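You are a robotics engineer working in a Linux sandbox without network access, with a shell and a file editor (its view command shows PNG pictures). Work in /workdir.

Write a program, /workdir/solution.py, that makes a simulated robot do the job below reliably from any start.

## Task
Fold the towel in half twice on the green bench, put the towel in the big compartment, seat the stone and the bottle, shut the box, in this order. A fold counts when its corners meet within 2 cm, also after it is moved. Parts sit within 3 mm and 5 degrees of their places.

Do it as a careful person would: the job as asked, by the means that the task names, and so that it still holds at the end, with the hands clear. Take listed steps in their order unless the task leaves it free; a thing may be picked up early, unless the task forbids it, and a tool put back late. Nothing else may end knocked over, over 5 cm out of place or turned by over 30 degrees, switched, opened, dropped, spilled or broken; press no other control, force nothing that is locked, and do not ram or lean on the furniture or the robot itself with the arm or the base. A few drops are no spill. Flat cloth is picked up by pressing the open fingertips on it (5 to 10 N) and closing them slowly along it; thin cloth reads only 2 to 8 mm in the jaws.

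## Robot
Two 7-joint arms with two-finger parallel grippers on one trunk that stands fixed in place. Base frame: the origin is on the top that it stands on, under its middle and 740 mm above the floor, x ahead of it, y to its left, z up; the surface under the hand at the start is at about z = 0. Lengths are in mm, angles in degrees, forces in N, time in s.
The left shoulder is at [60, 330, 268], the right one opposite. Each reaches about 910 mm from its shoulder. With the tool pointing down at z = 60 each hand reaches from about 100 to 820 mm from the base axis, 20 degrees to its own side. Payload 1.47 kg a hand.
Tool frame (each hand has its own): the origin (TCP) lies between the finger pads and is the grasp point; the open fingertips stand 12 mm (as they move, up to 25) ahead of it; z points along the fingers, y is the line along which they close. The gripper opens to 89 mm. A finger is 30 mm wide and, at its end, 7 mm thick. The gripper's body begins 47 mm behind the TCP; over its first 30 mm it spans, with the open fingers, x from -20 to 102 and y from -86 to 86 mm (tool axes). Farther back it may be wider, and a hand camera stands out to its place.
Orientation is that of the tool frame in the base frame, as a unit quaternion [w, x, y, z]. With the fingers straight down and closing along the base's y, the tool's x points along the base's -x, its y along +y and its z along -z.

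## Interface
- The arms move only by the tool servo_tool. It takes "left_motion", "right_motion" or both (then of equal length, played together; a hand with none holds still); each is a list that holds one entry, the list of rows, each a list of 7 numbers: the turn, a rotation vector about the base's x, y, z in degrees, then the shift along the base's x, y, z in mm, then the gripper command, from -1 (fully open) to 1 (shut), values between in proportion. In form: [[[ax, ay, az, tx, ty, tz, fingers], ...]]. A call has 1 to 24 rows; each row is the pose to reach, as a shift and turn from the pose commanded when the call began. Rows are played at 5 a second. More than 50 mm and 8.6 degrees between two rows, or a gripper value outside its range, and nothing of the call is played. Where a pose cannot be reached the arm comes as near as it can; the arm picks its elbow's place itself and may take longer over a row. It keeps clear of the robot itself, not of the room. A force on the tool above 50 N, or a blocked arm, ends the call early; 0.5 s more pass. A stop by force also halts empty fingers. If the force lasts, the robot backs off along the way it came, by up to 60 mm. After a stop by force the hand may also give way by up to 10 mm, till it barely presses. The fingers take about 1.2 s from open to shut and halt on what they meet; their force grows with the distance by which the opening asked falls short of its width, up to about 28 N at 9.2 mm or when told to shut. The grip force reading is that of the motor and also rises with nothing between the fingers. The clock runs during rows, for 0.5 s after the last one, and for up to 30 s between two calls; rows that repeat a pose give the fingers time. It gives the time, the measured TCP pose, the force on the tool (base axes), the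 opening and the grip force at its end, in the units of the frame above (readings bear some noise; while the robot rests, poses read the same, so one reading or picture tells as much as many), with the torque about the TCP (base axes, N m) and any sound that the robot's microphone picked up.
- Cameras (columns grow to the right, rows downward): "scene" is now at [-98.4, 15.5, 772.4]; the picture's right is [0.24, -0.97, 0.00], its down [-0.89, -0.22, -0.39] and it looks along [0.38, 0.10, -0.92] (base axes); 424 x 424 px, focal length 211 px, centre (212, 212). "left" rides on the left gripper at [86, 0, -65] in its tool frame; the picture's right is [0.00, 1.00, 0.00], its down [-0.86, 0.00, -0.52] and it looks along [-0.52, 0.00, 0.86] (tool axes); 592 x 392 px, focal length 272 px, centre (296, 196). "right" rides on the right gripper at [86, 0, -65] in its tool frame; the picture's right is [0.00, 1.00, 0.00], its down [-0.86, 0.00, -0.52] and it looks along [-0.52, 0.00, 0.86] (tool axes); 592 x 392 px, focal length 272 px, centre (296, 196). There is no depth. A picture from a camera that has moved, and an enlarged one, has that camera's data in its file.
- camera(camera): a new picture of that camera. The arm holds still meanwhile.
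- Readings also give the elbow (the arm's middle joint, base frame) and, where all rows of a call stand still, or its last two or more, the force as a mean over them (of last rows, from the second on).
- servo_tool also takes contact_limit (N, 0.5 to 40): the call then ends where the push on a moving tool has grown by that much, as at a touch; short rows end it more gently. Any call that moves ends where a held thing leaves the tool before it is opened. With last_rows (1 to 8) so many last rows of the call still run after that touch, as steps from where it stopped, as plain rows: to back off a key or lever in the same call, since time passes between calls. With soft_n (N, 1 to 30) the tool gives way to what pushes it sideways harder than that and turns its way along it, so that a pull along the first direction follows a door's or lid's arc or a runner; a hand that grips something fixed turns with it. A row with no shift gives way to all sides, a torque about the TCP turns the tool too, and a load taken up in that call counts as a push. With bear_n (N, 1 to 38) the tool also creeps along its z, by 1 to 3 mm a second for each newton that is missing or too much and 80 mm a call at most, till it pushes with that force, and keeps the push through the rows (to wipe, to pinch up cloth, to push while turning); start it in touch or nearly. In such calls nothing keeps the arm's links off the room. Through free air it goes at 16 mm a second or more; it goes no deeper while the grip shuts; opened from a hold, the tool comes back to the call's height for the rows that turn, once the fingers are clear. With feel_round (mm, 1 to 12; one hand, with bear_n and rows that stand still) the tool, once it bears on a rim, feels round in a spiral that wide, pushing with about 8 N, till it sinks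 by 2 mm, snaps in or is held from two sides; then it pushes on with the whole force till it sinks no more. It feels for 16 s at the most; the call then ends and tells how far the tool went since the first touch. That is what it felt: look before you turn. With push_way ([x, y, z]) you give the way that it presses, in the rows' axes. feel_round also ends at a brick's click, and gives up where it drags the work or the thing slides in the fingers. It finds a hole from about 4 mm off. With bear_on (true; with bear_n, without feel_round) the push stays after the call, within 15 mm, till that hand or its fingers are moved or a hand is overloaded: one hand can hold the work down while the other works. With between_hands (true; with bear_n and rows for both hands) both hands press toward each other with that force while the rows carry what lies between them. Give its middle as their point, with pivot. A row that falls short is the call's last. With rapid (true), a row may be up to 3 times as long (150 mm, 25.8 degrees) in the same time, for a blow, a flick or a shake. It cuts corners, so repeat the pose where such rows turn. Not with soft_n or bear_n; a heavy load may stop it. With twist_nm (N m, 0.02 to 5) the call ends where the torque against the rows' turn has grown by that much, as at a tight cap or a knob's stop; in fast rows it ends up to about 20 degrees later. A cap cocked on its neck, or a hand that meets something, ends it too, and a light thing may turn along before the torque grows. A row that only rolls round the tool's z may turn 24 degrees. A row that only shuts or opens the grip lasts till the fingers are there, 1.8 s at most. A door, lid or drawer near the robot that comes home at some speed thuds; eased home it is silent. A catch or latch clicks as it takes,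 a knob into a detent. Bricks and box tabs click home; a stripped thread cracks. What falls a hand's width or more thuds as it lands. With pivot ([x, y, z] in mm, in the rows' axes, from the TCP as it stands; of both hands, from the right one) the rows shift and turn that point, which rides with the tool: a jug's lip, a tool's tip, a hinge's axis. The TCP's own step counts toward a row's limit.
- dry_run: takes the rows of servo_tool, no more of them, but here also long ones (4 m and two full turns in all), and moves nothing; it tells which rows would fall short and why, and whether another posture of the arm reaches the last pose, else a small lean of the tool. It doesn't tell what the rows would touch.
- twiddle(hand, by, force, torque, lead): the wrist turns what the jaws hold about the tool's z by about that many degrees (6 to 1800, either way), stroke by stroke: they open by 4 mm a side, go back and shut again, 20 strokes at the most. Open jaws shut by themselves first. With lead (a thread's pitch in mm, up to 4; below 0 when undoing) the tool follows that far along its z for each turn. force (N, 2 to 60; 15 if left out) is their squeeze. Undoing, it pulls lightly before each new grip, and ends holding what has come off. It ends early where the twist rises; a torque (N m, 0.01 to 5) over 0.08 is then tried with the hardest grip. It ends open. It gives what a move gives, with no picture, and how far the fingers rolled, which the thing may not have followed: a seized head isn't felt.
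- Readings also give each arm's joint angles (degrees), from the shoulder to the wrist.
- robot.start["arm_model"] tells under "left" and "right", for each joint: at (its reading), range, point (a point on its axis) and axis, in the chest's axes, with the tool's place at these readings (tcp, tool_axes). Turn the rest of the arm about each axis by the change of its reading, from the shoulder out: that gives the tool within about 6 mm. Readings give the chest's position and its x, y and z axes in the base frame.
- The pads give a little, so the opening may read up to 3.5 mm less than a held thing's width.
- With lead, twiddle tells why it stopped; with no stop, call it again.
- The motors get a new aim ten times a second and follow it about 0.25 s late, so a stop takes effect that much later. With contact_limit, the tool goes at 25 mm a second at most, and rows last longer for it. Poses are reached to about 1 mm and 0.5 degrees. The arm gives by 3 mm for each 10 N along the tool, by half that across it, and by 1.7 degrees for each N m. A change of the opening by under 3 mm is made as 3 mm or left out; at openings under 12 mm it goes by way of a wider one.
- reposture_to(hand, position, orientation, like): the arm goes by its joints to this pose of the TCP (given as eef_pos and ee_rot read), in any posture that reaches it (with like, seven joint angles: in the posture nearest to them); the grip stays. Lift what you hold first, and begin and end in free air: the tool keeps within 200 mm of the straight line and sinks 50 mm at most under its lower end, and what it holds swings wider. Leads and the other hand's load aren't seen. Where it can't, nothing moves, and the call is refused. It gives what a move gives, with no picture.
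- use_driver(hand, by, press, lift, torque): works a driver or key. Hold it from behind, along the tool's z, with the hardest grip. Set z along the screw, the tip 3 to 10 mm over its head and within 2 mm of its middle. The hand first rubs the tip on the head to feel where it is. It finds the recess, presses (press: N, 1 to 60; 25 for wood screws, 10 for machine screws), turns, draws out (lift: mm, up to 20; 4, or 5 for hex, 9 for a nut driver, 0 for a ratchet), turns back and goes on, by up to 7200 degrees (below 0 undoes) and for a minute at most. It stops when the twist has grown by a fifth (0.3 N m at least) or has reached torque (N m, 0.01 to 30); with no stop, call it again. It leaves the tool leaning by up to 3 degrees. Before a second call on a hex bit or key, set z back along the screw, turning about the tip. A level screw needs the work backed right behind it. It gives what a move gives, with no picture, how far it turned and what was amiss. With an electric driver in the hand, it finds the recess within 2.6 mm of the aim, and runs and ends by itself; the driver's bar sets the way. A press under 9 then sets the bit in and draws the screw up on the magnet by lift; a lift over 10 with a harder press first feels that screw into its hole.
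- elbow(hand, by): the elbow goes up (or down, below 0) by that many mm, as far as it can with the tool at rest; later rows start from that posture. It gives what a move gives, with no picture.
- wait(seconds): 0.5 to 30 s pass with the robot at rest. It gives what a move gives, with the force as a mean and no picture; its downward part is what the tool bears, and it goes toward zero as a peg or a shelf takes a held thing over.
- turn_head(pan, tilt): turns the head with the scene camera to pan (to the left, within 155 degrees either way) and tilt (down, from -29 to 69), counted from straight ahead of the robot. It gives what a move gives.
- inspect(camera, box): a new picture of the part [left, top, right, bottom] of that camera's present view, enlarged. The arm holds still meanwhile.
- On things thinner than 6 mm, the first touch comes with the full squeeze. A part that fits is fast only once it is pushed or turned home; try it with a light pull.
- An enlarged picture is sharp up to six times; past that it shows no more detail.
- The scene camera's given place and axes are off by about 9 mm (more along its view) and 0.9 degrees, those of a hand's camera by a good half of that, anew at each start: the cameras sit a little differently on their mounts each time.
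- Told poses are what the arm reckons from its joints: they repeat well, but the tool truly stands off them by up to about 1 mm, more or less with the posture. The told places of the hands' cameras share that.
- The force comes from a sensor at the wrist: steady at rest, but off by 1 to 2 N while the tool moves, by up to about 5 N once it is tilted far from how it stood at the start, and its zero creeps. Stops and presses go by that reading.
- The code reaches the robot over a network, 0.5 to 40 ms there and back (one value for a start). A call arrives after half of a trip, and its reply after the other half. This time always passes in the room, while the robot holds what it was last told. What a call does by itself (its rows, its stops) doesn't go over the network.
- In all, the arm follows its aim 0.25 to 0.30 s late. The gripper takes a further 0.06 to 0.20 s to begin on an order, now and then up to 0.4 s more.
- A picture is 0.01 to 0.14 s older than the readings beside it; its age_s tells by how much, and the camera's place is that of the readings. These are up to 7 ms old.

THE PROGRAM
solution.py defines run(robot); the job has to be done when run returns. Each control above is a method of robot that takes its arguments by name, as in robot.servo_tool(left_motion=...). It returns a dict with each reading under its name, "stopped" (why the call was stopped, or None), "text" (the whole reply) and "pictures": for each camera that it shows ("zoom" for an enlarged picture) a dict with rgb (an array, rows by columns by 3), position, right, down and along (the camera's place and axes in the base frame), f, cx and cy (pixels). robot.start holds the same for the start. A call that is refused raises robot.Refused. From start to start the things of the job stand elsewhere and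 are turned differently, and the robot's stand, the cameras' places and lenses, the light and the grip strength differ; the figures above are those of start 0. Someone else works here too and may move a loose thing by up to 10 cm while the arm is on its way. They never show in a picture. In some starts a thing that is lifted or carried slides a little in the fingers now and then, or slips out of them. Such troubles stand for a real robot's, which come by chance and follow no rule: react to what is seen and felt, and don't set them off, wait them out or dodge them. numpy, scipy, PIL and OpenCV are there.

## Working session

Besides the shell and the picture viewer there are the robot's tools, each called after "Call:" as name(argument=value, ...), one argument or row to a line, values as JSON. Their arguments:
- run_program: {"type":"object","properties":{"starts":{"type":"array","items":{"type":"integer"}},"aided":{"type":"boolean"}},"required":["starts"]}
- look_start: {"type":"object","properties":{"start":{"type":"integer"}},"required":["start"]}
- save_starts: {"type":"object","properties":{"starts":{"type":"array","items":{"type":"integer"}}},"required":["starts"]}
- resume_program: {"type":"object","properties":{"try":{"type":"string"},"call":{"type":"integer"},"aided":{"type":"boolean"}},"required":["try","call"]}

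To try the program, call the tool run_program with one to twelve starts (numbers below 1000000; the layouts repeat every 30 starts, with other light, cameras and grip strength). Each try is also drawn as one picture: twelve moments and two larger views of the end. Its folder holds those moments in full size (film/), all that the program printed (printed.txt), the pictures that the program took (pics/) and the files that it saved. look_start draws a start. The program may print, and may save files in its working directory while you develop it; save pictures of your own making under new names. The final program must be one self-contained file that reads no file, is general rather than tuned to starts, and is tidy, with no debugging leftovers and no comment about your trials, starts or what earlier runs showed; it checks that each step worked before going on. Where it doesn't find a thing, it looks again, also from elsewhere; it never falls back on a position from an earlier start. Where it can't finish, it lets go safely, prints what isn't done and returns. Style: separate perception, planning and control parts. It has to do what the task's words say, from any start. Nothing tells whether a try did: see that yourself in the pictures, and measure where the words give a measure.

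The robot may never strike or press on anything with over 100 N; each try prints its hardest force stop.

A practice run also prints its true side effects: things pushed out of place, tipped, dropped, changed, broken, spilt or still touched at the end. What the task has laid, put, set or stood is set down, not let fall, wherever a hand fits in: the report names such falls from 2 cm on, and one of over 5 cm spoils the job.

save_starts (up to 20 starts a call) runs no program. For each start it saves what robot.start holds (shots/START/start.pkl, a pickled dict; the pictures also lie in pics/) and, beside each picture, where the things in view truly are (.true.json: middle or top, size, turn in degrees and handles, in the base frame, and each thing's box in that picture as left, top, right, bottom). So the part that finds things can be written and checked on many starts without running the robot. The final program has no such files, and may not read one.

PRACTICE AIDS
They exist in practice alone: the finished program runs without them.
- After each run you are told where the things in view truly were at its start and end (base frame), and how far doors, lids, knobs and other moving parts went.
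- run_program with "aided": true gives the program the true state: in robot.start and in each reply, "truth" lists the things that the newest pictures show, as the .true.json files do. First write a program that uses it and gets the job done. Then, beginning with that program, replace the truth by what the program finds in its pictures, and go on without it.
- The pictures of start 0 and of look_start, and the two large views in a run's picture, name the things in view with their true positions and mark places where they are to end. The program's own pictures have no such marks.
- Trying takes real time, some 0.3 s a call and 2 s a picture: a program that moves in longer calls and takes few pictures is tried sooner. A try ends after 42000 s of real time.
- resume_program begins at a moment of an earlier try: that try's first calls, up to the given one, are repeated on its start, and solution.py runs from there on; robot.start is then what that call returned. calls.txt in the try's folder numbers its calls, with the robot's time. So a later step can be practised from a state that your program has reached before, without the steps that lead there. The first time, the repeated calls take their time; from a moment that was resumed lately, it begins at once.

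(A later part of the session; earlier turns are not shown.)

```bash
cd /workdir && cat src/h_control.py
```

```text
# ======================================================================================
# Control
# ======================================================================================

def persist(step, tries):
    """Repeats a step, which looks anew each time, till it goes through."""
    for tries_left in range(tries - 1, -1, -1):
        try:
            return step()
        except SETBACKS as setback:
            if not tries_left:
                raise
            print(f"Trying again: {str(setback).split(';')[0]}.")


class Arms:
    """Moves the arms and keeps the last readings and the commanded poses."""

    ROWS_PER_CALL = 21

    def __init__(self, robot):
        self.robot = robot
        self.reply = robot.start
        self.aim = {hand: self.pose(hand) for hand in HANDS}
        self.opening = {hand: min(self.width(hand) + 0.1, FULL_OPENING) for hand in HANDS}
        self.refused = []

    def pose(self, hand):
        w, x, y, z = self.reply[f"{hand}_ee_rot"]
        return Pose(np.array(self.reply[f"{hand}_eef_pos"], float), Rotation.from_quat([x, y, z, w]).as_matrix())

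    def joints(self, hand):
        return np.array(self.reply[f"{hand}_joint angles"], float) * JOINT_SIGNS[hand]

    def width(self, hand):
        return float(self.reply[f"{hand}_grip_width"])

    def holds_cloth(self, hand):
        return self.opening[hand] < 1 and self.width(hand) > 0.8

    def force(self, hand):
        return np.array(self.reply[f"{hand}_wrist_force"], float)

    def _rows(self, hand, poses, openings):
        """The rows for these poses; a hand that has fallen behind catches up over several of them."""
        aim, last, rows = self.aim[hand], self.aim[hand], []
        for pose, opening in zip(poses, openings):
            shift, swing = pose.point - last.point, turn_vector(pose.axes @ last.axes.T)
            part = 1 / max(1.0, norm(shift) / 49.0, norm(swing) / 8.5)
            last = Pose(last.point + part * shift, turn_matrix(part * swing) @ last.axes)
            rows.append([*turn_vector(last.axes @ aim.axes.T), *(last.point - aim.point), np.clip(1 - 2 * opening / FULL_OPENING, -1, 1)])
        return [np.array(rows).tolist()]

    def play(self, paths, openings=None, lenient=False, **options):
        """Plays a list of poses for each given hand. Returns whether a touch that was asked for ended it.

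        With `lenient` the hands go on when something leaves their fingers or they fall a little short of a pose.
        """
        count = max(len(path) for path in paths.values())
        paths = {hand: list(path) + [path[-1]] * (count - len(path)) for hand, path in paths.items()}
        grips = {hand: np.broadcast_to((openings or self.opening)[hand], count) for hand in paths}
        first = 0
        while first < count:
            part = slice(first, min(first + self.ROWS_PER_CALL, count))
            motions = {f"{hand}_motion": self._rows(hand, paths[hand][part], grips[hand][part]) for hand in paths}
            try:
                self.reply = self.robot.servo_tool(**motions, **options)
            except self.robot.Refused as refusal:
                raise Trouble(f"a move was refused: {refusal}")
            stopped = self.reply["stopped"] or ""
            hitch = re.search(r"row (\d+).*left the tool", stopped) if stopped else re.search(r"out of reach.*?row (\d+)", self.reply["text"])
            first = min(first + max(int(hitch[1]), 1), part.stop) if hitch else part.stop
            for hand in paths:
                self.opening[hand] = float(grips[hand][first - 1])
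                lost = stopped or hitch or "bear_n" in options or "soft_n" in options
                self.aim[hand] = self.pose(hand) if lost else paths[hand][first - 1]
            if "as much as was asked" in stopped or "feel_round" in options:
                return True
            near = all(norm(self.pose(hand).point - paths[hand][first - 1].point) < (80 if stopped else 30) for hand in paths)
            if (stopped or hitch) and not (lenient and hitch and near):
                raise Trouble(stopped) if stopped and hitch else Blocked(stopped or "out of reach")
        return False

    def move(self, goals, step=45.0, settle=0, **options):
        """Takes the given hands on straight ways to their goals, all arriving together."""
        count = max(len(straight(self.aim[hand], goal, step)) for hand, goal in goals.items())
        return self.play({hand: straight(self.aim[hand], goal, count=count) + [goal] * settle
                          for hand, goal in goals.items()}, **options)

    def shift(self, hand, shift, **options):
        return self.move({hand: self.aim[hand].shifted(shift)}, **options)

    def settle(self, hand, goal):
        """Moves to `goal` and takes up what the arm falls short of it."""
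        self.move({hand: goal}, settle=1)
        pose = self.pose(hand)
        self.move({hand: Pose(2 * goal.point - pose.point, goal.axes @ pose.axes.T @ goal.axes)}, settle=1)

    def grip(self, openings, rows=1):
        ramps = {hand: np.linspace(self.opening[hand], opening, rows + 1)[1:] for hand, opening in openings.items()}
        self.play({hand: [self.aim[hand]] * rows for hand in openings}, ramps, lenient=True)

    def open(self, hand):
        if self.opening[hand] < FULL_OPENING - 0.5:
            self.grip({hand: FULL_OPENING})

    def lead(self, hand, route, weights=1.0, **options):
        """Leads the tool along the way that it takes as the arm goes through these postures; joints of more weight go slower."""
        legs = [np.linspace(start, goal, int(norm((goal - start) * weights) / 7) + 2)[1:]
                for start, goal in zip([self.joints(hand), *route], route)]
        self.play({hand: [arm_chain(hand, joints)[2] for joints in np.concatenate([*legs, [route[-1]] * 2])]}, **options)

    def ease(self, hand, joints):
        """Takes a load gently to a posture. An elbow that leans back strays on the way, and is then set right stage by stage."""
        start = self.joints(hand)
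        swing = abs(joints[0] - start[0]) * (min(start[1], joints[1]) < -25)
        for stage in np.linspace(start, joints, int(swing / 28) + 2)[1:]:
            try:
                self.lead(hand, [stage], [1.6, 1.6, 1.6, 1.6, 1.0, 1.0, 1.0])
            except Trouble:
                if self.reply["stopped"]:
                    raise
            self.reposture(hand, stage)

    def reposture(self, hand, joints):
        pose = arm_chain(hand, joints)[2]
        x, y, z, w = Rotation.from_matrix(pose.axes).as_quat()
        try:
            self.reply = self.robot.reposture_to(hand=hand, position=pose.point.tolist(), orientation=[w, x, y, z],
                                                 like=(joints * JOINT_SIGNS[hand]).tolist())
        except self.robot.Refused:
            self.refused.append((hand, joints))
            self.lead(hand, [joints])
            self.refused.pop()
        arrived = norm(self.pose(hand).point - pose.point) < 4.0
        self.aim[hand] = pose if arrived else self.pose(hand)
        if self.reply["stopped"] or not arrived:
            raise Trouble(self.reply["stopped"] or "the arm did not reach its posture")

    def raise_elbow(self, hand):
        with contextlib.suppress(self.robot.Refused):
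            self.reply = self.robot.elbow(hand=hand, by=200.0)

    def wait(self, seconds):
        self.reply = self.robot.wait(seconds=seconds)


class Eyes:
    """Takes the pictures and learns how the cameras sit on their mounts."""

    def __init__(self, arms):
        self.arms = arms
        self.mounts = {name: [] for name in (*HANDS, "scene")}
        self.last = {}

    def _view(self, name, picture):
        mount = np.median(self.mounts[name], axis=0) if self.mounts[name] else np.zeros(6)
        return View(picture, mount, self.last[name].bench_tint if name in self.last else None)

    def look(self, name):
        view = self._view(name, self.arms.robot.camera(camera=name)["pictures"][name])
        if name in HANDS and self.arms.width(name) > FULL_OPENING - 1 and len(self.mounts[name]) < 7:
            mount = hand_camera_mount(view, self.arms.pose(name), self.arms.width(name))
            if mount is not None:
                self.mounts[name].append(mount)
                view = view.mounted(np.median(self.mounts[name], axis=0))
        self.last[name] = view
        return view

    def turn_head(self, pan, tilt):
        self.arms.reply = self.arms.robot.turn_head(pan=float(pan), tilt=tilt)
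        return self.look("scene")

    def enlarge(self, name, points):
        """A new picture of that part of a camera's last view in which these points lie."""
        whole = self.last[name]
        pixels, size = whole.project(points), np.array(whole.rgb.shape[1::-1])
        sides = size * min((np.ptp(pixels, axis=0) / size).max(), 1.0)
        first = ((pixels.min(0) + pixels.max(0) - sides) / 2).clip(0, size - sides)
        box = [int(value) for value in (*first, *(first + sides))]
        return self._view(name, self.arms.robot.inspect(camera=name, box=box)["pictures"]["zoom"])


class Workplace:
    """Keeps what is known about the bench and takes the hands safely about it."""

    def __init__(self, robot):
        self.arms = Arms(robot)
        self.eyes = Eyes(self.arms)
        self.bench = self.wall = self.edges = self.towel = None
        self.things = {}

    @property
    def room(self):
        prisms = {name: thing.prism for name, thing in self.things.items()}
        if self.towel is not None:
            prisms["towel"] = self.towel.prism
        point, normal = self.wall
        return Room(self.bench, [(point + normal * (20.0 if self.eyes.mounts["scene"] else 50.0), normal)], prisms,
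                    self.arms.refused)

    def _route(self, hand, joints, load=None):
        arms = self.arms
        room = self.room.without(load.name) if load else self.room
        points = arms.pose(hand).inward(load.skin) if load else None

        def gap_of(postures):
            return posture_gap(hand, postures, room, arms.joints(other(hand)), arms.width(hand), points)

        route = find_route(hand, arms.joints(hand), joints, gap_of, room, bool(load))
        if route is None:
            arms.refused.append((hand, joints))
            raise Trouble(f"no clear way for the {hand} arm")
        return route

    def go(self, hand, joints, load=None):
        if abs(self.arms.joints(hand)[2]) > 45:
            self.arms.raise_elbow(hand)
        if np.abs(joints - self.arms.joints(hand)).max() > 1.0:
            for posture in self._route(hand, joints, load):
                (self.arms.ease if load else self.arms.reposture)(hand, posture)

    @staticmethod
    def _posture(hand, pose):
        joints = upright_posture(hand, pose)
        if joint_slack(joints) < 0:
            raise Trouble(f"the {hand} arm cannot take that pose")
        return joints

    def travel(self, hand, pose, load=None):
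        self.go(hand, self._posture(hand, pose), load)

    def steer(self, hand, pose):
        """Like `travel`, but slowly and with the tool led all along its way."""
        self.arms.lead(hand, self._route(hand, self._posture(hand, pose)), lenient=True)

    def rise(self, *hands):
        """Takes the hands up from the bench, round whatever part of the robot is over them."""
        for _ in range(3):
            low = {hand: self.arms.aim[hand].at(125.0) for hand in hands if self.arms.aim[hand].point[2] < 115.0}
            try:
                return low and self.arms.move(low)
            except Trouble:
                for hand in low:
                    self._give_way(hand)

    def rest(self, *hands):
        """Takes the hands out of the way; where one is in the other's way, it parts them first."""
        self.rise(*hands)
        order = sorted(hands, key=lambda hand: norm(self.arms.aim[hand].point - SHOULDER[hand]))
        for tries_left in range(5, -1, -1):
            try:
                for hand in order:
                    self.go(hand, resting_posture(hand))
                return
            except Trouble:
                self.arms.refused[:] = [(arm, joints) for arm, joints in self.arms.refused if (joints != resting_posture(arm)).any()]
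                if not tries_left:
                    raise
                (self._give_way if tries_left % 3 else self._unwind)(hand)
                order = [other(hand), hand]

    def _unwind(self, hand):
        """Leaves it to the arm to find its way out of a twisted posture."""
        swing = heading(self.arms.aim[hand].point - SHOULDER[hand])
        for radius, wrist in itertools.product((400.0, 300.0), (self.arms.joints(hand)[6] / 2, 0.0)):
            joints = tucked_posture(hand, swing, radius, 300.0, wrist)
            if posture_margin(hand, joints, self.room) > 0:
                with contextlib.suppress(Trouble):
                    return self.arms.reposture(hand, joints)

    def _give_way(self, hand):
        """Rights a hand and shifts it a little, the way that gives its arm the most room."""
        arms, aim = self.arms, self.arms.aim[hand]
        axes = turn_matrix(35 * np.cross(UP, aim.axes[:, 2])) @ aim.axes
        goals = [Pose(aim.point + 40 * unit(way), axes) for way in itertools.product((-1, 0, 1), (-1, 0, 1), (0, 1))]
        postures = np.array([follow(hand, arms.joints(hand), [goal])[0] for goal in goals])
        margins = np.minimum(arm_margin(hand, postures, self.room.without("towel").with_open_box(), arms.width(hand)),
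                             arms_gap({hand: postures, other(hand): arms.joints(other(hand))}) - 33)
        with contextlib.suppress(Trouble):
            arms.move({hand: goals[margins.argmax()]}, step=15.0, lenient=True)

    def _aim_camera(self, target, distance, avoid=None):
        """Points a hand's camera at a target from well away from the point `avoid`. Returns the hand, or None."""
        for hand in sorted(HANDS * 2, key=lambda hand: abs(norm(target - SHOULDER[hand]) - 480)):
            joints = looking_posture(hand, target, distance, self.room, self.arms.joints(hand), avoid)
            if joints is not None:
                self.rest(other(hand))
                self.rise(hand)
                with contextlib.suppress(Trouble):
                    self.go(hand, joints)
                    self.arms.open(hand)
                    return hand
        self.rest(*HANDS)
        self.overlook()
        return None

    def overlook(self):
        return self.eyes.turn_head(self.bench.centre[1] / 15 if self.bench else 0.0, 62.0)

    def look_at(self, target, distance=340.0, avoid=None):
        hand = self._aim_camera(target, distance, avoid)
        return self.eyes.look(hand) if hand else self.eyes.enlarge("scene", target + drum(200, 0, 40))

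    def scan(self, points, distance):
        """Three enlarged pictures of some points from a row of places, and then one of all that is round them."""
        arms, target = self.arms, (points.min(0) + points.max(0)) / 2
        hand = self._aim_camera(target, distance) or self._aim_camera(target, 400.0)
        if hand is None:
            raise Trouble("no hand gets a look at the towel")
        whole, start = self.eyes.look(hand), arms.aim[hand]
        shifts = np.linspace(-0.38, 0.38, 11)[:, None] * distance * start.axes[:, 1]
        ends = []
        for way in (shifts[5::-1], shifts[5:]):
            postures = follow(hand, arms.joints(hand), [start.shifted(shift) for shift in way])
            gaps = posture_gap(hand, postures, self.room, arms.joints(other(hand)))
            ends.append(way[np.cumprod(np.minimum(posture_margin(hand, postures, self.room), gaps - 10)[1:] > 0).sum()])
        views = []
        for shift in np.linspace(*ends, 3)[[0, 2, 1]]:
            arms.move({hand: start.shifted(shift)}, settle=2, lenient=True)
            views.append(self.eyes.enlarge(hand, points - shift))
        return views + [whole]

    def _note(self, views, names):
        """Notes where the views show the named things."""
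        found = [find_thing(view, name, self.bench) for view in views for name in names]
        for thing, _ in sorted(found, key=lambda match: -match[1]):
            if thing and thing.name not in self.things and all(
                    known.prism.distance(thing.centre) > 0 for known in self.things.values()):
                self.things[thing.name] = turn_insert_ahead(views, thing) if thing.name == "box" else thing

    def search(self, names, looks):
        """Looks for things anew: with the head, then with the hands wherever the bare bench has not been seen."""
        for name in names:
            self.things.pop(name, None)
        self.rest(*HANDS)
        self.overlook()
        views = overview = [self.eyes.enlarge("scene", at_height(self.bench.outward((along, 0.0)), 0.0) + drum(330, 0, 40))
                            for along in (-290.0, 0.0, 290.0)]
        unseen = replace(self.bench, size=np.subtract(self.bench.size, 60)).lattice(20)
        for looks_left in range(looks, -1, -1):
            self._note(views, [name for name in names if name not in self.things])
            for view in views:
                points = at_height(unseen, 0.0)
                unseen = unseen[(view.sample(view.material("bench"), view.project(points)) < 0.5) | (view.pixel_size(points) > 2.4)]
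            hidden = unseen[self.room.without("towel").clearance(unseen) > 12]
            if set(names) <= set(self.things) or not len(hidden) or not looks_left:
                break
            near = norm(hidden[:, None] - hidden) < 130
            spot = hidden[near[near.sum(1).argmax()]].mean(0)
            views = [self.look_at(at_height(spot, 0.0))]
            unseen = unseen[norm(unseen - spot) > 110]
        return overview

    def measure(self, name):
        """Looks at a thing from near by; searches the bench, the box and the lid if it is not where it was."""
        if name not in self.things or not self.look_round(self.things[name]):
            last = self.things.get(name)
            self.search([name], 10)
            guesses = [self.things[name]] if name in self.things else []
            guesses += [Thing(name, standing(prism.centre, last.yaw if last else 0.0))
                        for prism in self.room.without(name, "stone", "bottle").prisms.values()]
            if not any(self.look_round(guess) for guess in guesses):
                if last and name == "box":
                    self.things[name] = last
                raise Trouble(f"the {name} was not found")
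        return self.things[name]

    def look_round(self, guess):
        """Looks for a thing near a guess, from two sides if need be. Returns whether it is found."""
        name, target = guess.name, at_height(guess.centre, 20.0)
        distance = 340.0 if name in ("box", "lid") else 270.0
        views = []
        for _ in range(2):
            views.append(self.look_at(target, distance, views[0].pose.point if views else None))
            if self.recognise(views[-1], guess):
                return True
        thing = name != "box" and locate_roughly(views, name, guess.centre, guess.yaw)
        if thing:
            self.things[name] = thing
        return bool(thing)

    def recognise(self, view, guess):
        """Notes where a view shows a thing lying on the bare bench near a guess. Returns whether it does."""
        name = guess.name
        thing, support = fit_thing([view], name, (*guess.centre, guess.yaw), standing if guess.upright else lying)
        if support < 0.6 or not looks_right(view, thing):
            thing, _ = find_thing(view, name, disc(guess.centre, 250.0))
        others = self.room.without(name, "towel", "stone", "bottle").prisms.values() if name != "box" else ()
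        if thing is None or any(prism.distance(thing.prism.lattice(20)).min() < -6 for prism in others):
            return False
        self.things[name] = turn_insert_ahead([view], thing, guess.yaw) if name == "box" else thing
        return True

    def _spot_towel(self):
        """Roughly where the towel is, as the head sees it, or else a hand from over the box or the bench."""
        self.rest(*HANDS)
        spots = [self.things["box"].centre, *(self.bench.outward((along, 0.0)) for along in (0.0, -380.0, 380.0))]
        for view in itertools.chain([self.overlook()], (self.look_at(at_height(spot, 0.0), 500.0) for spot in spots)):
            with contextlib.suppress(Trouble):
                return Towel([view], self.bench).prism.centre
        raise Trouble("the towel is not on the bench")

    def find_towel(self, near=None):
        """Looks at the towel till nearly all of its outline has been seen against the bench, and then scans it."""
        near, views = self._spot_towel() if near is None else near, []
        for _ in range(3):
            views.append(self.look_at(at_height(near, 0.0), 500.0, views[-1].pose.point if views else None))
            self.towel = Towel(views, self.bench)
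            if (~self.towel.free).sum() < 60:
                break
            near = (self.towel.prism.centre + self.towel.outline[~self.towel.free].mean(0)) / 2
        self._note(views, [name for name in SEATS if name not in self.things])
        rim = self.towel.outline + 25 * unit(self.towel.outline - self.towel.prism.centre)
        distance = np.clip(1.15 * norm(np.array(self.towel.prism.size)), 360.0, 500.0)
        self.towel = Towel(self.scan(at_height(rim, 5.0), distance) + views * (len(views) > 1), self.bench)
        return self.towel

    def _learn_mount(self, hand):
        """Shows a hand's camera its open fingers before one background after another. Returns the views."""
        self.arms.open(hand)
        views = []
        for wrist in (0.0, 100.0, -100.0, 50.0, -50.0):
            if min(len(self.eyes.mounts[hand]), len(views)) < 3:
                self.go(hand, np.r_[resting_posture(hand)[:6], wrist])
                views.append(self.eyes.look(hand))
        self.rest(hand)
        return views

    def survey(self):
        self.bench, self.wall = find_bench(self.overlook())
        self.rest(*HANDS)
        side_views = [view for hand in HANDS for view in self._learn_mount(hand)]
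        self.bench, self.wall = find_bench(self.overlook())
        overview = self.search(["box", "lid"], 5)
        self.eyes.mounts["scene"] = [scene_camera_mount(overview, [self.measure("lid"), self.measure("box")])]
        self.eyes.last["scene"] = self.eyes.last["scene"].mounted(self.eyes.mounts["scene"][0])
        self.bench, self.wall = find_bench(self.eyes.last["scene"])
        self.edges = open_edges(side_views, self.bench, self.wall)
        self.search(["stone", "bottle"], 5)
```

```bash
cd /workdir/dev && ls ../runs/226_start434/v19* ../runs/226_start434/v20* ../runs/226_start434/v18*; N=4 H=260 python3 vs.py 226_start434 188 191 199 202
```

```text
../runs/226_start434/v180.pkl
../runs/226_start434/v182.pkl
../runs/226_start434/v184.pkl
../runs/226_start434/v188.pkl
../runs/226_start434/v191.pkl
../runs/226_start434/v199.pkl
../runs/226_start434/v202.pkl
../runs/226_start434/v204.pkl
../runs/226_start434/v206.pkl
../runs/226_start434/v208.pkl
```

View /workdir/dev/m.png

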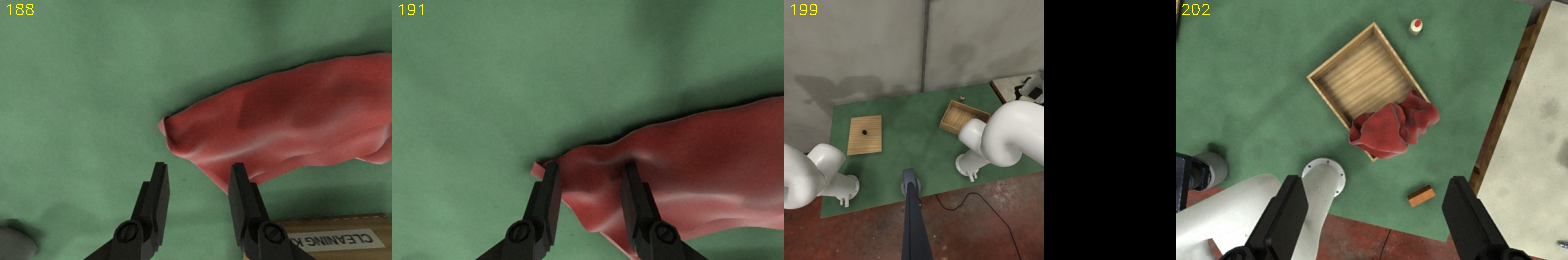

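```bash
cd /workdir && for s in 429 412; do echo == $s; grep -v "FEEL" runs/226_start$s/log.txt | cut -c1-230 | tail -24; done; echo; sh dev/lg2.sh 226_start457 | cut -c1-200
```

```text
== 429
[43 61s] TROUBLE no clear way for the right arm
[72 104s] TOWEL seen  top 67 [[319,-198,1],[331,-134,28],[317,-149,35],[276,-322,1]] 60 198
[72 104s] COURSE spread (Jaw(hand='left', side=-1, lean=0.0),) 117.33 [[285.0, -145.0, 315.0]] [ 440. -264.  510.]
[104 186s] TOWEL seen spread top 33 [[176,-57,6],[251,-229,1],[456,-295,28],[392,-157,1]] 158 368
[153 268s] COURSE pinch (Jaw(hand='left', side=-1, lean=0.0),) 72.04 [[195.0, -98.0, -65.0]] [ 418. -242.  195.]
[159 279s] TOWEL pinch [ 2.9 -1.1] 90 -5 top 33 [[-48,-1,6],[140,10,1],[272,180,28],[121,167,1]] 158 368
[175 311s] clamp right 1.9
[182 328s] entered 6.5
[198 345s] ran -11:22(0.77 65 16) -2:23 8:22 17:21 25:20 32:20 39:22 48:25
[199 346s] clamp left 2.9
[199 346s] TROUBLE the second corner of the towel was not caught
[207 363s] entered 3.6
[223 380s] STOP servo_tool stopped in row 4 (left hand): the held thing left the tool
[227 384s] ran snag -11:22 -2:23 8:25 20:29 36:26 49:24 60:17 64:21
[228 385s] clamp left 1.9
[228 385s] HALVE (Jaw(hand='right', side=-1, lean=32.0), Jaw(hand='left', side=1, lean=10.0)) [ 418. -242.  195.] 20.48
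[232 392s] SPAN 259.5 [2.  2.9 3.9]
[237 402s] resting [(array([  6.1, 159.1]), 92, np.float64(0.98)), (array([ -11.6, -144. ]), 81, np.float64(0.95))]
[237 402s] TOWEL resting top 138 [[161,140,138],[7,160,1],[-2,-139,14],[160,-135,133]] 207 357
[240 403s] resting [(array([ -0.5, 152.4]), 91, np.float64(1.0)), (array([   1. , -153.5]), 82, np.float64(0.94))]
[240 403s] TOWEL resting top 116 [[103,140,116],[0,152,1],[9,-146,15],[106,-135,114]] 155 326
[242 407s] TOWEL down top 33 [[11,141,33],[-14,148,1],[8,-149,1],[16,-135,33]] 41 298
[245 412s] TOWEL halved top 16 [[-19,168,6],[-28,151,1],[11,-149,5],[-2,-131,5]] 22 318
[249 416s] TOWEL h top 16 [[476,-409,6],[481,-390,1],[381,-105,5],[397,-120,5]] 22 318
== 412
[81 131s] TOWEL seen  top 46 [[375,-354,1],[359,-290,14],[371,-311,16],[388,-476,1]] 46 189
[163 258s] COURSE pinch (Jaw(hand='right', side=-1, lean=0.0),) 60.97 [[408.0, -432.0, 63.0]] [ 418. -374.  180.]
[167 263s] TOWEL pinch [ 0.8 -0.5] 91 1 top 46 [[56,64,1],[107,106,14],[93,86,16],[-48,-1,1]] 46 189
[173 272s] TROUBLE the towel is not in the fingers
[190 289s] TOWEL seen  top 46 [[379,-345,1],[351,-286,13],[369,-310,19],[411,-466,1]] 41 190
[190 289s] COURSE pinch (Jaw(hand='right', side=-1, lean=0.0),) 68.25 [[362.0, -460.0, 174.0]] [ 418. -352.  180.]
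[194 294s] TOWEL pinch [-0.4  0.6] 95 1 top 46 [[-7,-116,1],[26,-173,13],[6,-150,19],[-50,1,1]] 41 190
[211 337s] clamp left 1.9
[220 366s] entered 5.1
[236 381s] ran -11:13(0.89 56 29) -11:7 -17:23 -7:15 -5:13 -5:12 -6:12 -7:14
[237 382s] clamp right 1.6
[237 382s] HALVE (Jaw(hand='right', side=-1, lean=10.0), Jaw(hand='left', side=1, lean=32.0)) [ 418. -352.  180.] 5.15
[242 391s] SPAN 262.0 [0.8 1.1 1.3 1.9]
[247 400s] resting [None, None]
[247 400s] TOWEL resting top 138 [[164,173,83],[14,34,2],[191,-214,1],[178,-85,43]] 207 397
[252 409s] resting [None, None]
[252 409s] TOWEL resting top 138 [[171,173,85],[15,36,1],[178,-221,1],[182,-85,42]] 210 403
[257 419s] resting [None, None]
[257 419s] TOWEL resting top 138 [[172,173,85],[16,36,2],[177,-223,1],[180,-85,42]] 208 405
[260 421s] resting [None, None]
[260 421s] TOWEL resting top 116 [[98,171,61],[16,36,2],[177,-222,1],[123,-85,21]] 163 405
[262 424s] TOWEL down top 30 [[39,176,1],[16,36,2],[163,-223,8],[99,-85,4]] 147 418
[265 428s] TOWEL halved top 31 [[34,173,1],[16,35,1],[164,-224,8],[101,-87,4]] 149 418
[269 432s] TOWEL h top 31 [[384,-525,1],[402,-387,1],[254,-128,8],[317,-265,4]] 149 418

[62 86s] TOWEL seen top 51 [[224,144,1],[199,108,24],[198,90,19],[312,257,1]] 49 203
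[79 135s] STOP servo_tool stopped in row 3 (left hand): the held thing left the tool
[79 136s] TROUBLE stopped in row 3 (left hand): the held thing left the tool; the commanded pose is now the measured one
[84 142s] COURSE pinch ('right', -1, 0.0),) 7.09 [[333, 214, -61.0]] [330. 154. -15.]
[108 198s] clamp left 1.5
[134 244s] ran -11:25(0.85 56 24) 1:25 13:23 23:21 31:22 40:22 49:22 58:22
[135 246s] clamp right 2.0
[135 246s] HALVE ('left', -1, 32.0), 'right', 1, 10.0)) [330. 154. -15.] 9.55
[141 255s] SPAN 264.5 [0.6 0.6 1. 1.2 1.9]
[146 264s] resting [(([ 8.5, 171.6]), 91, (0.99)), (([ -16.1, -128.5]), 90, (1.0))]
[149 266s] resting [(([ 0.1, 150.9]), 89, (0.99)), (([ 1.1, -151.4]), 90, (1.0))]
[154 274s] TOWEL halved top 9 [[-6,151,1],[-1,-150,1],[-4,-150,3],[-11,152,3]] 5 302
[158 278s] TOWEL h top 9 [[377,320,1],[281,34,1],[278,35,3],[373,322,3]] 5 302
[173 295s] TOWEL seen halve top 9 [[377,320,1],[281,34,1],[278,35,3],[373,322,3]] 5 302
[173 295s] COURSE spread ('right', -1, 0.0),) 4.55 [[382, 253, 270.0]] [352. 308. 240.]
[207 362s] COURSE shift ('right', -1, 0.0),) 15.05 [[278, 175, -141.0]] [ 326.3 150.7 -138.9]
[218 389s] SLIDE 7.5 [323.9 153.5 24.3] [-1.9 1.3 7.9] 58.3
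[235 414s] COURSE pinch ('right', -1, 0.0),) 9.91 [[232, 170, -64.0]] [308. 264. -15.]
[258 465s] clamp left 1.5
[281 499s] ran -11:20(0.80 57 23) -4:25 8:24 19:20 26:20 33:19 39:19 45:20
[282 501s] clamp right 2.0
[282 501s] HALVE ('left', -1, 32.0), 'right', 1, 10.0)) [308. 264. -15.] 5.34
[286 508s] SPAN 259.5 [1.1 1.7 2.4]
[291 518s] resting [(([ 8.8, 170.4]), 92, (0.95)), (([ -17.1, -128.7]), 89, (1.0))]
[294 520s] resting [(([ 1.2, 149.5]), 94, (0.91)), (([ 0.8, -150.5]), 90, (0.98))]
[299 528s] TOWEL halved top 11 [[-4,-148,1],[-4,-145,3],[0,154,10],[-1,150,3]] 8 302
[303 532s] TOWEL h top 11 [[256,147,1],[257,149,3],[363,429,10],[361,426,3]] 8 302
```

```bash
cd /workdir && cp -r src src_v19 && cd dev && cat > /tmp/ed1.py <<'EOF'
import sys; sys.path.insert(0, '/workdir/dev')
from ed import *
sub('g_strokes', '''    """The holds that take a rumpled towel up by a corner, or else lay a corner free: by its top layer and by a hem in turns."""
''', '''    """The holds that take a rumpled towel up by a corner, or else lay a corner free.

    To that end it is in turns turned over, by a bite that faces out of the cloth, and drawn out by a hem.
    """
''')
sub('g_strokes', '''    spreading = 130 + 5 * min(spreads_made, 6)
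    holds = [Hold(SPREAD, [bite(index)], spreading - 12 * hem(index)) for index in range(0, len(towel.outline), 30)]
    holds += plucking_holds(towel, spreading + (30 if spreads_made % 2 else -20))
''', '''    overturning, spreading = np.add((160, 130) if spreads_made % 2 else (102, 155), 5 * min(spreads_made, 6))
    plucks = plucking_holds(towel)
    outwards = [(hold.bites[0][:2] - towel.prism.centre) @ direction(hold.bites[0][2]) for hold in plucks]
    holds = [replace(hold, cost=overturning + (max(outwards) - outward) / 4) for hold, outward in zip(plucks, outwards)]
    holds += [Hold(SPREAD, [bite(index)], spreading - 12 * hem(index)) for index in range(0, len(towel.outline), 30)]
''')
sub('g_strokes', 'def plucking_holds(towel, cost=0.0):', 'def plucking_holds(towel):')
sub('g_strokes', 'Hold(SPREAD, [np.r_[point, facing]], cost) for point', 'Hold(SPREAD, [np.r_[point, facing]]) for point')
between('g_strokes', '    def _slides(self, start, steps, costs):', '    def _pushes(self, hold, loose):', '''    def _slides(self, starts, steps, costs, limpness=0.0):
        """Courses that slide the towel, pressed at one of the frames `starts`, by the best of some steps for each stance.

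        A long, limp towel buckles as it is turned, unless both fingertips press flat on it, one behind the other along its length.
        """
        for stance, turned in itertools.product(SHIFT.stances, self.HANDLE_TURNS) if len(steps) else ():
            handles = starts + [0, 0, turned]
            totals = costs + self._passing(stance, [(handles + part * steps, 0.0, 0.0, SHIFT.opening) for part in (0, 0.5, 1)])
            totals += limpness * np.abs(steps[:, 2]) * (abs(turned) + stance[0].lean) / 300
            best = totals.argmin()
            states = [np.r_[handles[best] + part * steps[best], 0.0, 0.0][None] for part in (0, 1)]
            if np.isfinite(totals[best]) and way_margin(stance, postures_at(stance, states[0]), states, self.room, SHIFT.opening) > 0:
                yield Course(SHIFT, stance, states[1][0, :3], states[:1], states[1:], totals[best])

''')
sub('g_strokes', 'self._slides(stroke.handle(frame), np.r_', 'self._slides(stroke.handle(frame)[None], np.r_')
sub('g_strokes', '''        return self._slides(start, steps, costs * 0.75 + hold.cost)
''', '''        halved = hold.stroke.kind == "flip"
        to_weak_half = halved * hold.stroke.side * steps[:, 2].clip(-45, 45)  # the half whose open hem trails in the turn
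        starts, goals = (placed(frames, to_weak_half) for frames in np.broadcast_arrays(start, start + steps))
        return self._slides(starts, goals - starts, costs * 0.75 + hold.cost, float(halved))
''')
sub('j_folder', '''        if (self.arms.pose(jaw.hand).point - jaw.pose(self.state[0], rub.first).point)[2] > 14:
            raise Trouble("the fingers met something under the towel")
''', '''        raised = (self.arms.pose(jaw.hand).point - jaw.pose(self.state[0], rub.first).point)[2]
        ground = INSERT_TOP if raised > 14 and self.planner.box.distance(frames[0, :2]) < 0 else 0.0
        if raised > ground + 14:
            raise Trouble("the fingers met something under the towel")
''')
sub('j_folder', 'self._play([rub.state(frames, opening) for opening in rub.openings]', 'self._play([rub.state(frames, opening, ground + 4.0) for opening in rub.openings]')
sub('k_job', 'FOLDING_SECONDS = 6000.0', 'FOLDING_SECONDS = 7200.0')
EOF
cat ed.py; python3 /tmp/ed1.py; cd ..; grep -n "def _slides" -B2 -A18 src/g_strokes.py | head -40; grep -n "^def placed" -A10 src/a_head.py; grep -n "^def moved" -A8 src/a_head.py; cat dev/off.py; cat dev/lay.py
```

```text
def sub(path, old, new):
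    path='/workdir/src/'+path.removesuffix('.py')+'.py' if '/' not in path else path
    s=open(path).read(); assert s.count(old)==1, (path, old[:60], s.count(old)); open(path,'w').write(s.replace(old,new))
def between(path, start, end, new):
    path='/workdir/src/'+path.removesuffix('.py')+'.py' if '/' not in path else path
    s=open(path).read(); assert s.count(start)==1,(path,start,s.count(start)); i=s.index(start); j=s.index(end,i+1) if end else len(s)
    open(path,'w').write(s[:i]+new+s[j:])
723-        return Course(stroke, stance, berth, states[:13], states[13:], 0.0) if stroke.kind == "flip" else self.onward(stroke, stance, states, joints, {})
724-
725:    def _slides(self, starts, steps, costs, limpness=0.0):
726-        """Courses that slide the towel, pressed at one of the frames `starts`, by the best of some steps for each stance.
727-
728-        A long, limp towel buckles as it is turned, unless both fingertips press flat on it, one behind the other along its length.
729-        """
730-        for stance, turned in itertools.product(SHIFT.stances, self.HANDLE_TURNS) if len(steps) else ():
731-            handles = starts + [0, 0, turned]
732-            totals = costs + self._passing(stance, [(handles + part * steps, 0.0, 0.0, SHIFT.opening) for part in (0, 0.5, 1)])
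733-            totals += limpness * np.abs(steps[:, 2]) * (abs(turned) + stance[0].lean) / 300
734-            best = totals.argmin()
735-            states = [np.r_[handles[best] + part * steps[best], 0.0, 0.0][None] for part in (0, 1)]
736-            if np.isfinite(totals[best]) and way_margin(stance, postures_at(stance, states[0]), states, self.room, SHIFT.opening) > 0:
737-                yield Course(SHIFT, stance, states[1][0, :3], states[:1], states[1:], totals[best])
738-
739-    def _pushes(self, hold, loose):
740-        """Courses that slide the towel straight to a berth and scoop it up there."""
741-        stroke, (frame,) = hold.stroke, hold.bites
742-        berths, pairs, scooping = self._berths(stroke)
743-        (costs,), (lined_up,) = self._docking(replace(hold, bites=[frame[None]]), loose)
79:def placed(frames, along, across=0.0, turned=0.0):
80-    """The frames that lie ahead of and to the left of the given ones. A frame on the bench is (x, y, facing)."""
81-    ahead = direction(frames[..., 2])
82-    return np.concatenate([frames[..., :2] + along * ahead + across * left_of(ahead), frames[..., 2:3] + turned], -1)
83-
84-
85-def moved(frame, origin, goals):
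86-    """Where a frame gets to if it goes along with one that moves from `origin` to `goals`."""
87-    return placed(goals, *Rect(origin[:2], origin[2], (0, 0)).inward(frame), frame[2] - origin[2])
88-
89-
85:def moved(frame, origin, goals):
86-    """Where a frame gets to if it goes along with one that moves from `origin` to `goals`."""
87-    return placed(goals, *Rect(origin[:2], origin[2], (0, 0)).inward(frame), frame[2] - origin[2])
88-
89-
90-def turn(axis, angle):
91-    """Rotation matrices about the axis 0, 1 or 2, for one angle or an array of angles."""
92-    angle = np.radians(angle)
93-    i, j = (axis + 1) % 3, (axis + 2) % 3
from views import *
def room_of(path):
    d=pickle.load(open('/workdir/runs/'+path,'rb')); things={n:Thing(n,Pose(**p)) for n,p in d['things'].items()}
    p,n=d['wall']; return Room(Rect(**d['bench']),[(p+20*n,n)],{k:t.prism for k,t in things.items()},[]),things
from off import *
def layouts():
    out={}
    for p in sorted(glob.glob('/workdir/runs/19[237]_*/s*.pkl')+glob.glob('/workdir/runs/22*/s*.pkl'),key=lambda p:(p[14:17],-int(p[-7:-4]))):
        out[int(p.split('start')[1].split('/')[0])%30]=p[14:]
    return dict(sorted(out.items()))
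def planner_of(p):
    d=pickle.load(open('/workdir/runs/'+p,'rb')); room,things=room_of(p)
    if 'edges' not in d:
        n=d['wall'][1]; back,*ends,front=sorted(room.bench.sides(10.),key=lambda f:f[:,:2].mean(0)@n); d['edges']=np.r_[front,max(ends,key=lambda f:f[0,:2]@-left_of(n))]
    return StrokePlanner(room,things['box'],d['edges']),things
```

```bash
cd /workdir && python3 - <<'EOF'
import sys; sys.path.insert(0, '/workdir/dev')
from ed import *
sub('g_strokes', 'hold.stroke.side * steps[:, 2].clip(-45, 45)', 'hold.stroke.side * steps[:, 2:].clip(-45, 45)')
EOF
python3 dev/build.py; sh dev/lg2.sh 225_start423 | grep -n "COURSE\|halved\|seen" | cut -c1-170 | head -14; cat dev/st.py; cat dev/views.py | head -40; grep -n "pickle.dump" -B6 dev/hooks.py | cut -c1-260 | head -40
```

```text
1:[57 79s] TOWEL seen top 60 [[339,-185,1],[356,-121,7],[337,-122,7],[261,-284,1]] 63 189
2:[57 79s] COURSE shift ('left', -1, 0.0),) 17.92 [[303, -189, 73.0]] [ 350.8 -165. 67.9]
4:[83 140s] TOWEL seen top 48 [[385,-165,1],[403,-102,6],[381,-98,7],[304,-261,1]] 66 187
5:[104 177s] COURSE pinch ('left', -1, 0.0),) 12.44 [[279, -219, 120.0]] [ 418. -242. 195.]
13:[172 301s] TOWEL halved top 7 [[-19,147,1],[-9,-149,1],[-7,-150,3],[-21,150,2]] 4 300
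15:[188 321s] TOWEL seen halve top 7 [[-19,147,1],[-9,-149,1],[-7,-150,3],[-21,150,2]] 4 300
16:[188 321s] COURSE shift ('left', 1, 24.0),) 25.76 [[373, -265, -117.0]] [ 324.7 -360.7 -220.1]
21:[215 364s] TOWEL seen halve top 27 [[-67,2,1],[39,-161,1],[40,-161,3],[-68,3,2]] 2 196
22:[236 399s] COURSE spread ('right', 1, 0.0),) 5.25 [[421, -275, 315.0]] [418. -44. 270.]
23:[264 442s] COURSE pinch ('left', -1, 0.0),) 25.9 [[450, -88, 113.0]] [ 462. -330. 180.]
31:[330 562s] TOWEL halved top 14 [[-6,-149,1],[1,-146,3],[3,156,2],[2,153,1]] 8 304
33:[346 584s] TOWEL seen halve top 14 [[-6,-149,1],[1,-146,3],[3,156,2],[2,153,1]] 8 304
34:[346 584s] COURSE shift ('left', 1, 24.0),) 24.05 [[411, -332, -137.0]] [ 338.7 -355.6 -220.1]
38:[372 624s] TOWEL seen halve top 25 [[16,-155,1],[24,-152,3],[-50,60,2],[-49,57,1]] 8 226
from off import *
def state(run, n):
    p=f'{run}/s{int(n):03d}.pkl'; d=pickle.load(open('/workdir/runs/'+p,'rb')); room,things=room_of(p)
    views=[load(f'/workdir/runs/{run}/v{c:03d}.pkl') for c in d['views']]
    return d,room,things,Towel(views,room.bench)
if __name__=='__main__':
    ims=[]
    for n in sys.argv[2:]:
        run=sys.argv[1]
        if ':' in n: s,n=n.split(':'); run=run.split('start')[0]+'start'+s
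        d,room,things,t=state(run,n); R=float(os.environ.get('R',240)); g=Grid(t.prism.centre,np.array([R,R]),R/160); v=t.views[3]
        im=np.stack([g.show(v,v.rgb[...,k].astype(np.float32),2.) for k in range(3)],-1); im=np.ascontiguousarray((255*(im.clip(0,255)/255)**.8).astype(np.uint8))
        px=lambda p:tuple(int(x) for x in np.unravel_index(norm(g.points-p[:2]).argmin(),g.points.shape[:2])[::-1])
        if not os.environ.get('Q'):
            for h in unfolding_holds(t,0):
                if h.stroke.kind=='pinch' and h.cost<175: cv2.putText(im,f'{h.cost:.0f}',px(h.bites[0]),0,.4,(255,255,0))
        if 'towel' in v.truth:
            for k in v.truth['towel']['own_corners']: cv2.circle(im,px(np.array(k)),4,(255,0,255),1)
        cv2.putText(im,n,(4,14),0,.5,(255,255,255)); ims.append(im)
    save(ims,int(os.environ.get('N',4)))
from truth import *
import pickle,glob,sys,os
np.set_printoptions(precision=2,suppress=True,linewidth=200)
def load(f):
    d=pickle.load(open(f,'rb')); v=View(d['pic'],d['mount']); v.d=d
    v.truth={t['name']:t for t in d['truth'] or []}
    v.tool={h:Pose(np.array(p),np.array(a)) for h,(p,a,w) in d['tool'].items()}; v.width={h:w for h,(p,a,w) in d['tool'].items()}
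    v.cam=d['cam']; v.file=f
    return v
def run_views(r):
    return [load(f) for f in sorted(glob.glob(f'/workdir/runs/{r}/v*.pkl'))]
def true_thing(v,n):
    t=v.truth.get(NAMES[n])
    return t and Thing(n,standing(t['centre'],t['yaw'],t['centre'][2]-t['size'][2]/2))
def save(ims,cols=3,out='/workdir/dev/m.png'):
    h=max(i.shape[0] for i in ims); w=max(i.shape[1] for i in ims)
    ims=[np.pad(i,((0,h-i.shape[0]),(0,w-i.shape[1]),(0,0))) for i in ims]
    while len(ims)%cols: ims.append(np.zeros_like(ims[0]))
    cv2.imwrite(out,np.vstack([np.hstack(ims[i:i+cols]) for i in range(0,len(ims),cols)])[...,::-1])
4-    if t:
5-        K = KK(); D = np.sort(norm(K[:, None] - K)[np.triu_indices(4, 1)]).round().astype(int).tolist()
6-        L = K if frame is None else np.c_[Rect(frame[:2], frame[2], (0, 0)).inward(K), K[:, 2]]
7-        note('TOWEL', tag, 'top', int(t['top_z']), str(L.round().astype(int).tolist()).replace(' ', ''), D[1], D[5])
8-        return D
9-def keep(place, stroke=None, station=None, **more):
10:    pickle.dump(dict(bench=vars(place.bench), wall=place.wall, things={n: vars(t.pose) for n, t in place.things.items()}, mounts=place.eyes.mounts, edges=place.edges, opening=place.arms.opening, stroke=stroke and (vars(stroke), station), **more), open(f"s{_
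```

```bash
cd /workdir/dev && cat > t120.py <<'EOF'
from st import *
from lay import planner_of
import time
def go(run, n, k=2):
    d,room,things,t=state(run,n); pl,_=planner_of(f'{run}/s{n:03d}.pkl'); loose={k:v.prism for k,v in things.items() if k in SEATS}
    st=d['stroke']; t0=time.time()
    if st and st[0]['kind']=='halve' and st[1] is not None: holds=folded_holds(t,HALVE,st[1]); axis=holds[0].bites[0][2]
    else: holds=unfolding_holds(t,0); axis=0
    for c in itertools.islice(pl.courses(holds,t,loose,0),k):
        a=c.carry[0][0]
        print(run,n,c.stroke.kind,c.ends_at_berth,c.stance[0],f'{c.cost:.0f}','off',(a[:2]-t.prism.centre).round(),'out',round((a[:2]-t.prism.centre)@direction(a[2])),'handle',round(wrap(a[2]-axis,180.)),'step',(c.station-a[:3]).round(),f'{time.time()-t0:.0f}s')
go('225_start423',188,3); go('225_start423',346,3); go('226_start414',53); go('226_start434',50)
EOF
timeout 500 python3 t120.py
```

```text
Traceback (most recent call last):
  File "/workdir/dev/t120.py", line 12, in <module>
    go('225_start423',188,3); go('225_start423',346,3); go('226_start414',53); go('226_start434',50)
    ~~^^^^^^^^^^^^^^^^^^^^^^
  File "/workdir/dev/t120.py", line 7, in go
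    if st and st[0]['kind']=='halve' and st[1] is not None: holds=folded_holds(t,HALVE,st[1]); axis=holds[0].bites[0][2]
                                                                  ~~~~~~~~~~~~^^^^^^^^^^^^^^^
  File "/workdir/dev/lib.py", line 1700, in folded_holds
    note("folded?", excess, towel.area / size.prod())
    ^^^^
NameError: name 'note' is not defined. Did you mean: 'None'?
```

```bash
cd /workdir/dev && sed -i '1a import lib; lib.note=lambda *a:None' t120.py && timeout 550 python3 t120.py
```

```text
225_start423 188 shift False Jaw(hand='left', side=1, lean=0.0) 29 off [-14.  43.] out 45 handle 0 step [-55. -23.  77.] 13s
225_start423 188 shift False Jaw(hand='left', side=-1, lean=0.0) 29 off [-14.  43.] out 45 handle 0 step [-55. -23.  77.] 13s
225_start423 188 shift False Jaw(hand='left', side=1, lean=24.0) 39 off [-14.  43.] out 45 handle 0 step [-55. -23.  77.] 13s
225_start423 346 shift False Jaw(hand='left', side=-1, lean=0.0) 37 off [ 2. 45.] out 45 handle 0 step [-119.   47.   97.] 14s
225_start423 346 shift False Jaw(hand='left', side=1, lean=0.0) 37 off [ 2. 45.] out 45 handle 0 step [-119.   47.   97.] 14s
225_start423 346 shift False Jaw(hand='left', side=1, lean=24.0) 42 off [ -2. -45.] out 32 handle -45 step [-115.   17.  -83.] 14s
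226_start414 53 spread False Jaw(hand='right', side=-1, lean=0.0) 110 off [39. 45.] out 59 handle 45 step [135.  82. 180.] 18s
226_start414 53 spread False Jaw(hand='right', side=1, lean=0.0) 110 off [ 32. -50.] out 58 handle -45 step [142. 178. -90.] 18s
226_start434 50 spread False Jaw(hand='left', side=-1, lean=0.0) 108 off [ 8. 57.] out 57 handle -90 step [ -94.   30. -105.] 19s
226_start434 50 spread False Jaw(hand='left', side=1, lean=0.0) 108 off [ 8. 57.] out 57 handle -90 step [-94.  30. 255.] 19s
```

```bash
cd /workdir && python3 dev/build.py final && python3 dev/chk.py u; wc solution.py; grep -n "note(\|peek\|tw(\|_S\[\|hfelt\|hslide\|hedge\|stash\|pickle\|open(" solution.py | head; head -30 solution.py
```

```text
unused ['run']
  3440  20856 183134 solution.py
2304:    def open(self, hand):
2493:                    self.arms.open(hand)
2525:    def _note(self, views, names):
2543:            self._note(views, [name for name in names if name not in self.things])
2614:        self._note(views, [name for name in SEATS if name not in self.things])
2622:        self.arms.open(hand)
"""Fold the towel twice, pack the cleaning kit and shut its box.

Lengths are in mm and angles in degrees, in the robot's base frame, unless a name says otherwise.
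The file has four parts: perception (pictures to poses), planning (poses to motions),
control (motions to robot calls) and the job, which ties them together step by step.
"""
import contextlib
import copy
import itertools
import re
from dataclasses import dataclass, field, replace
from functools import cached_property, partial, reduce

import cv2
import numpy as np
from scipy import ndimage
from scipy.optimize import least_squares, minimize
from scipy.spatial.transform import Rotation
from scipy.stats import siegelslopes

HANDS = ("left", "right")
SIDES = {"left": 1, "right": -1}
UP = np.array([0.0, 0.0, 1.0])
FULL_OPENING = 89.0


class Trouble(Exception):
    """A step did not work out; the caller may look again and retry."""
```

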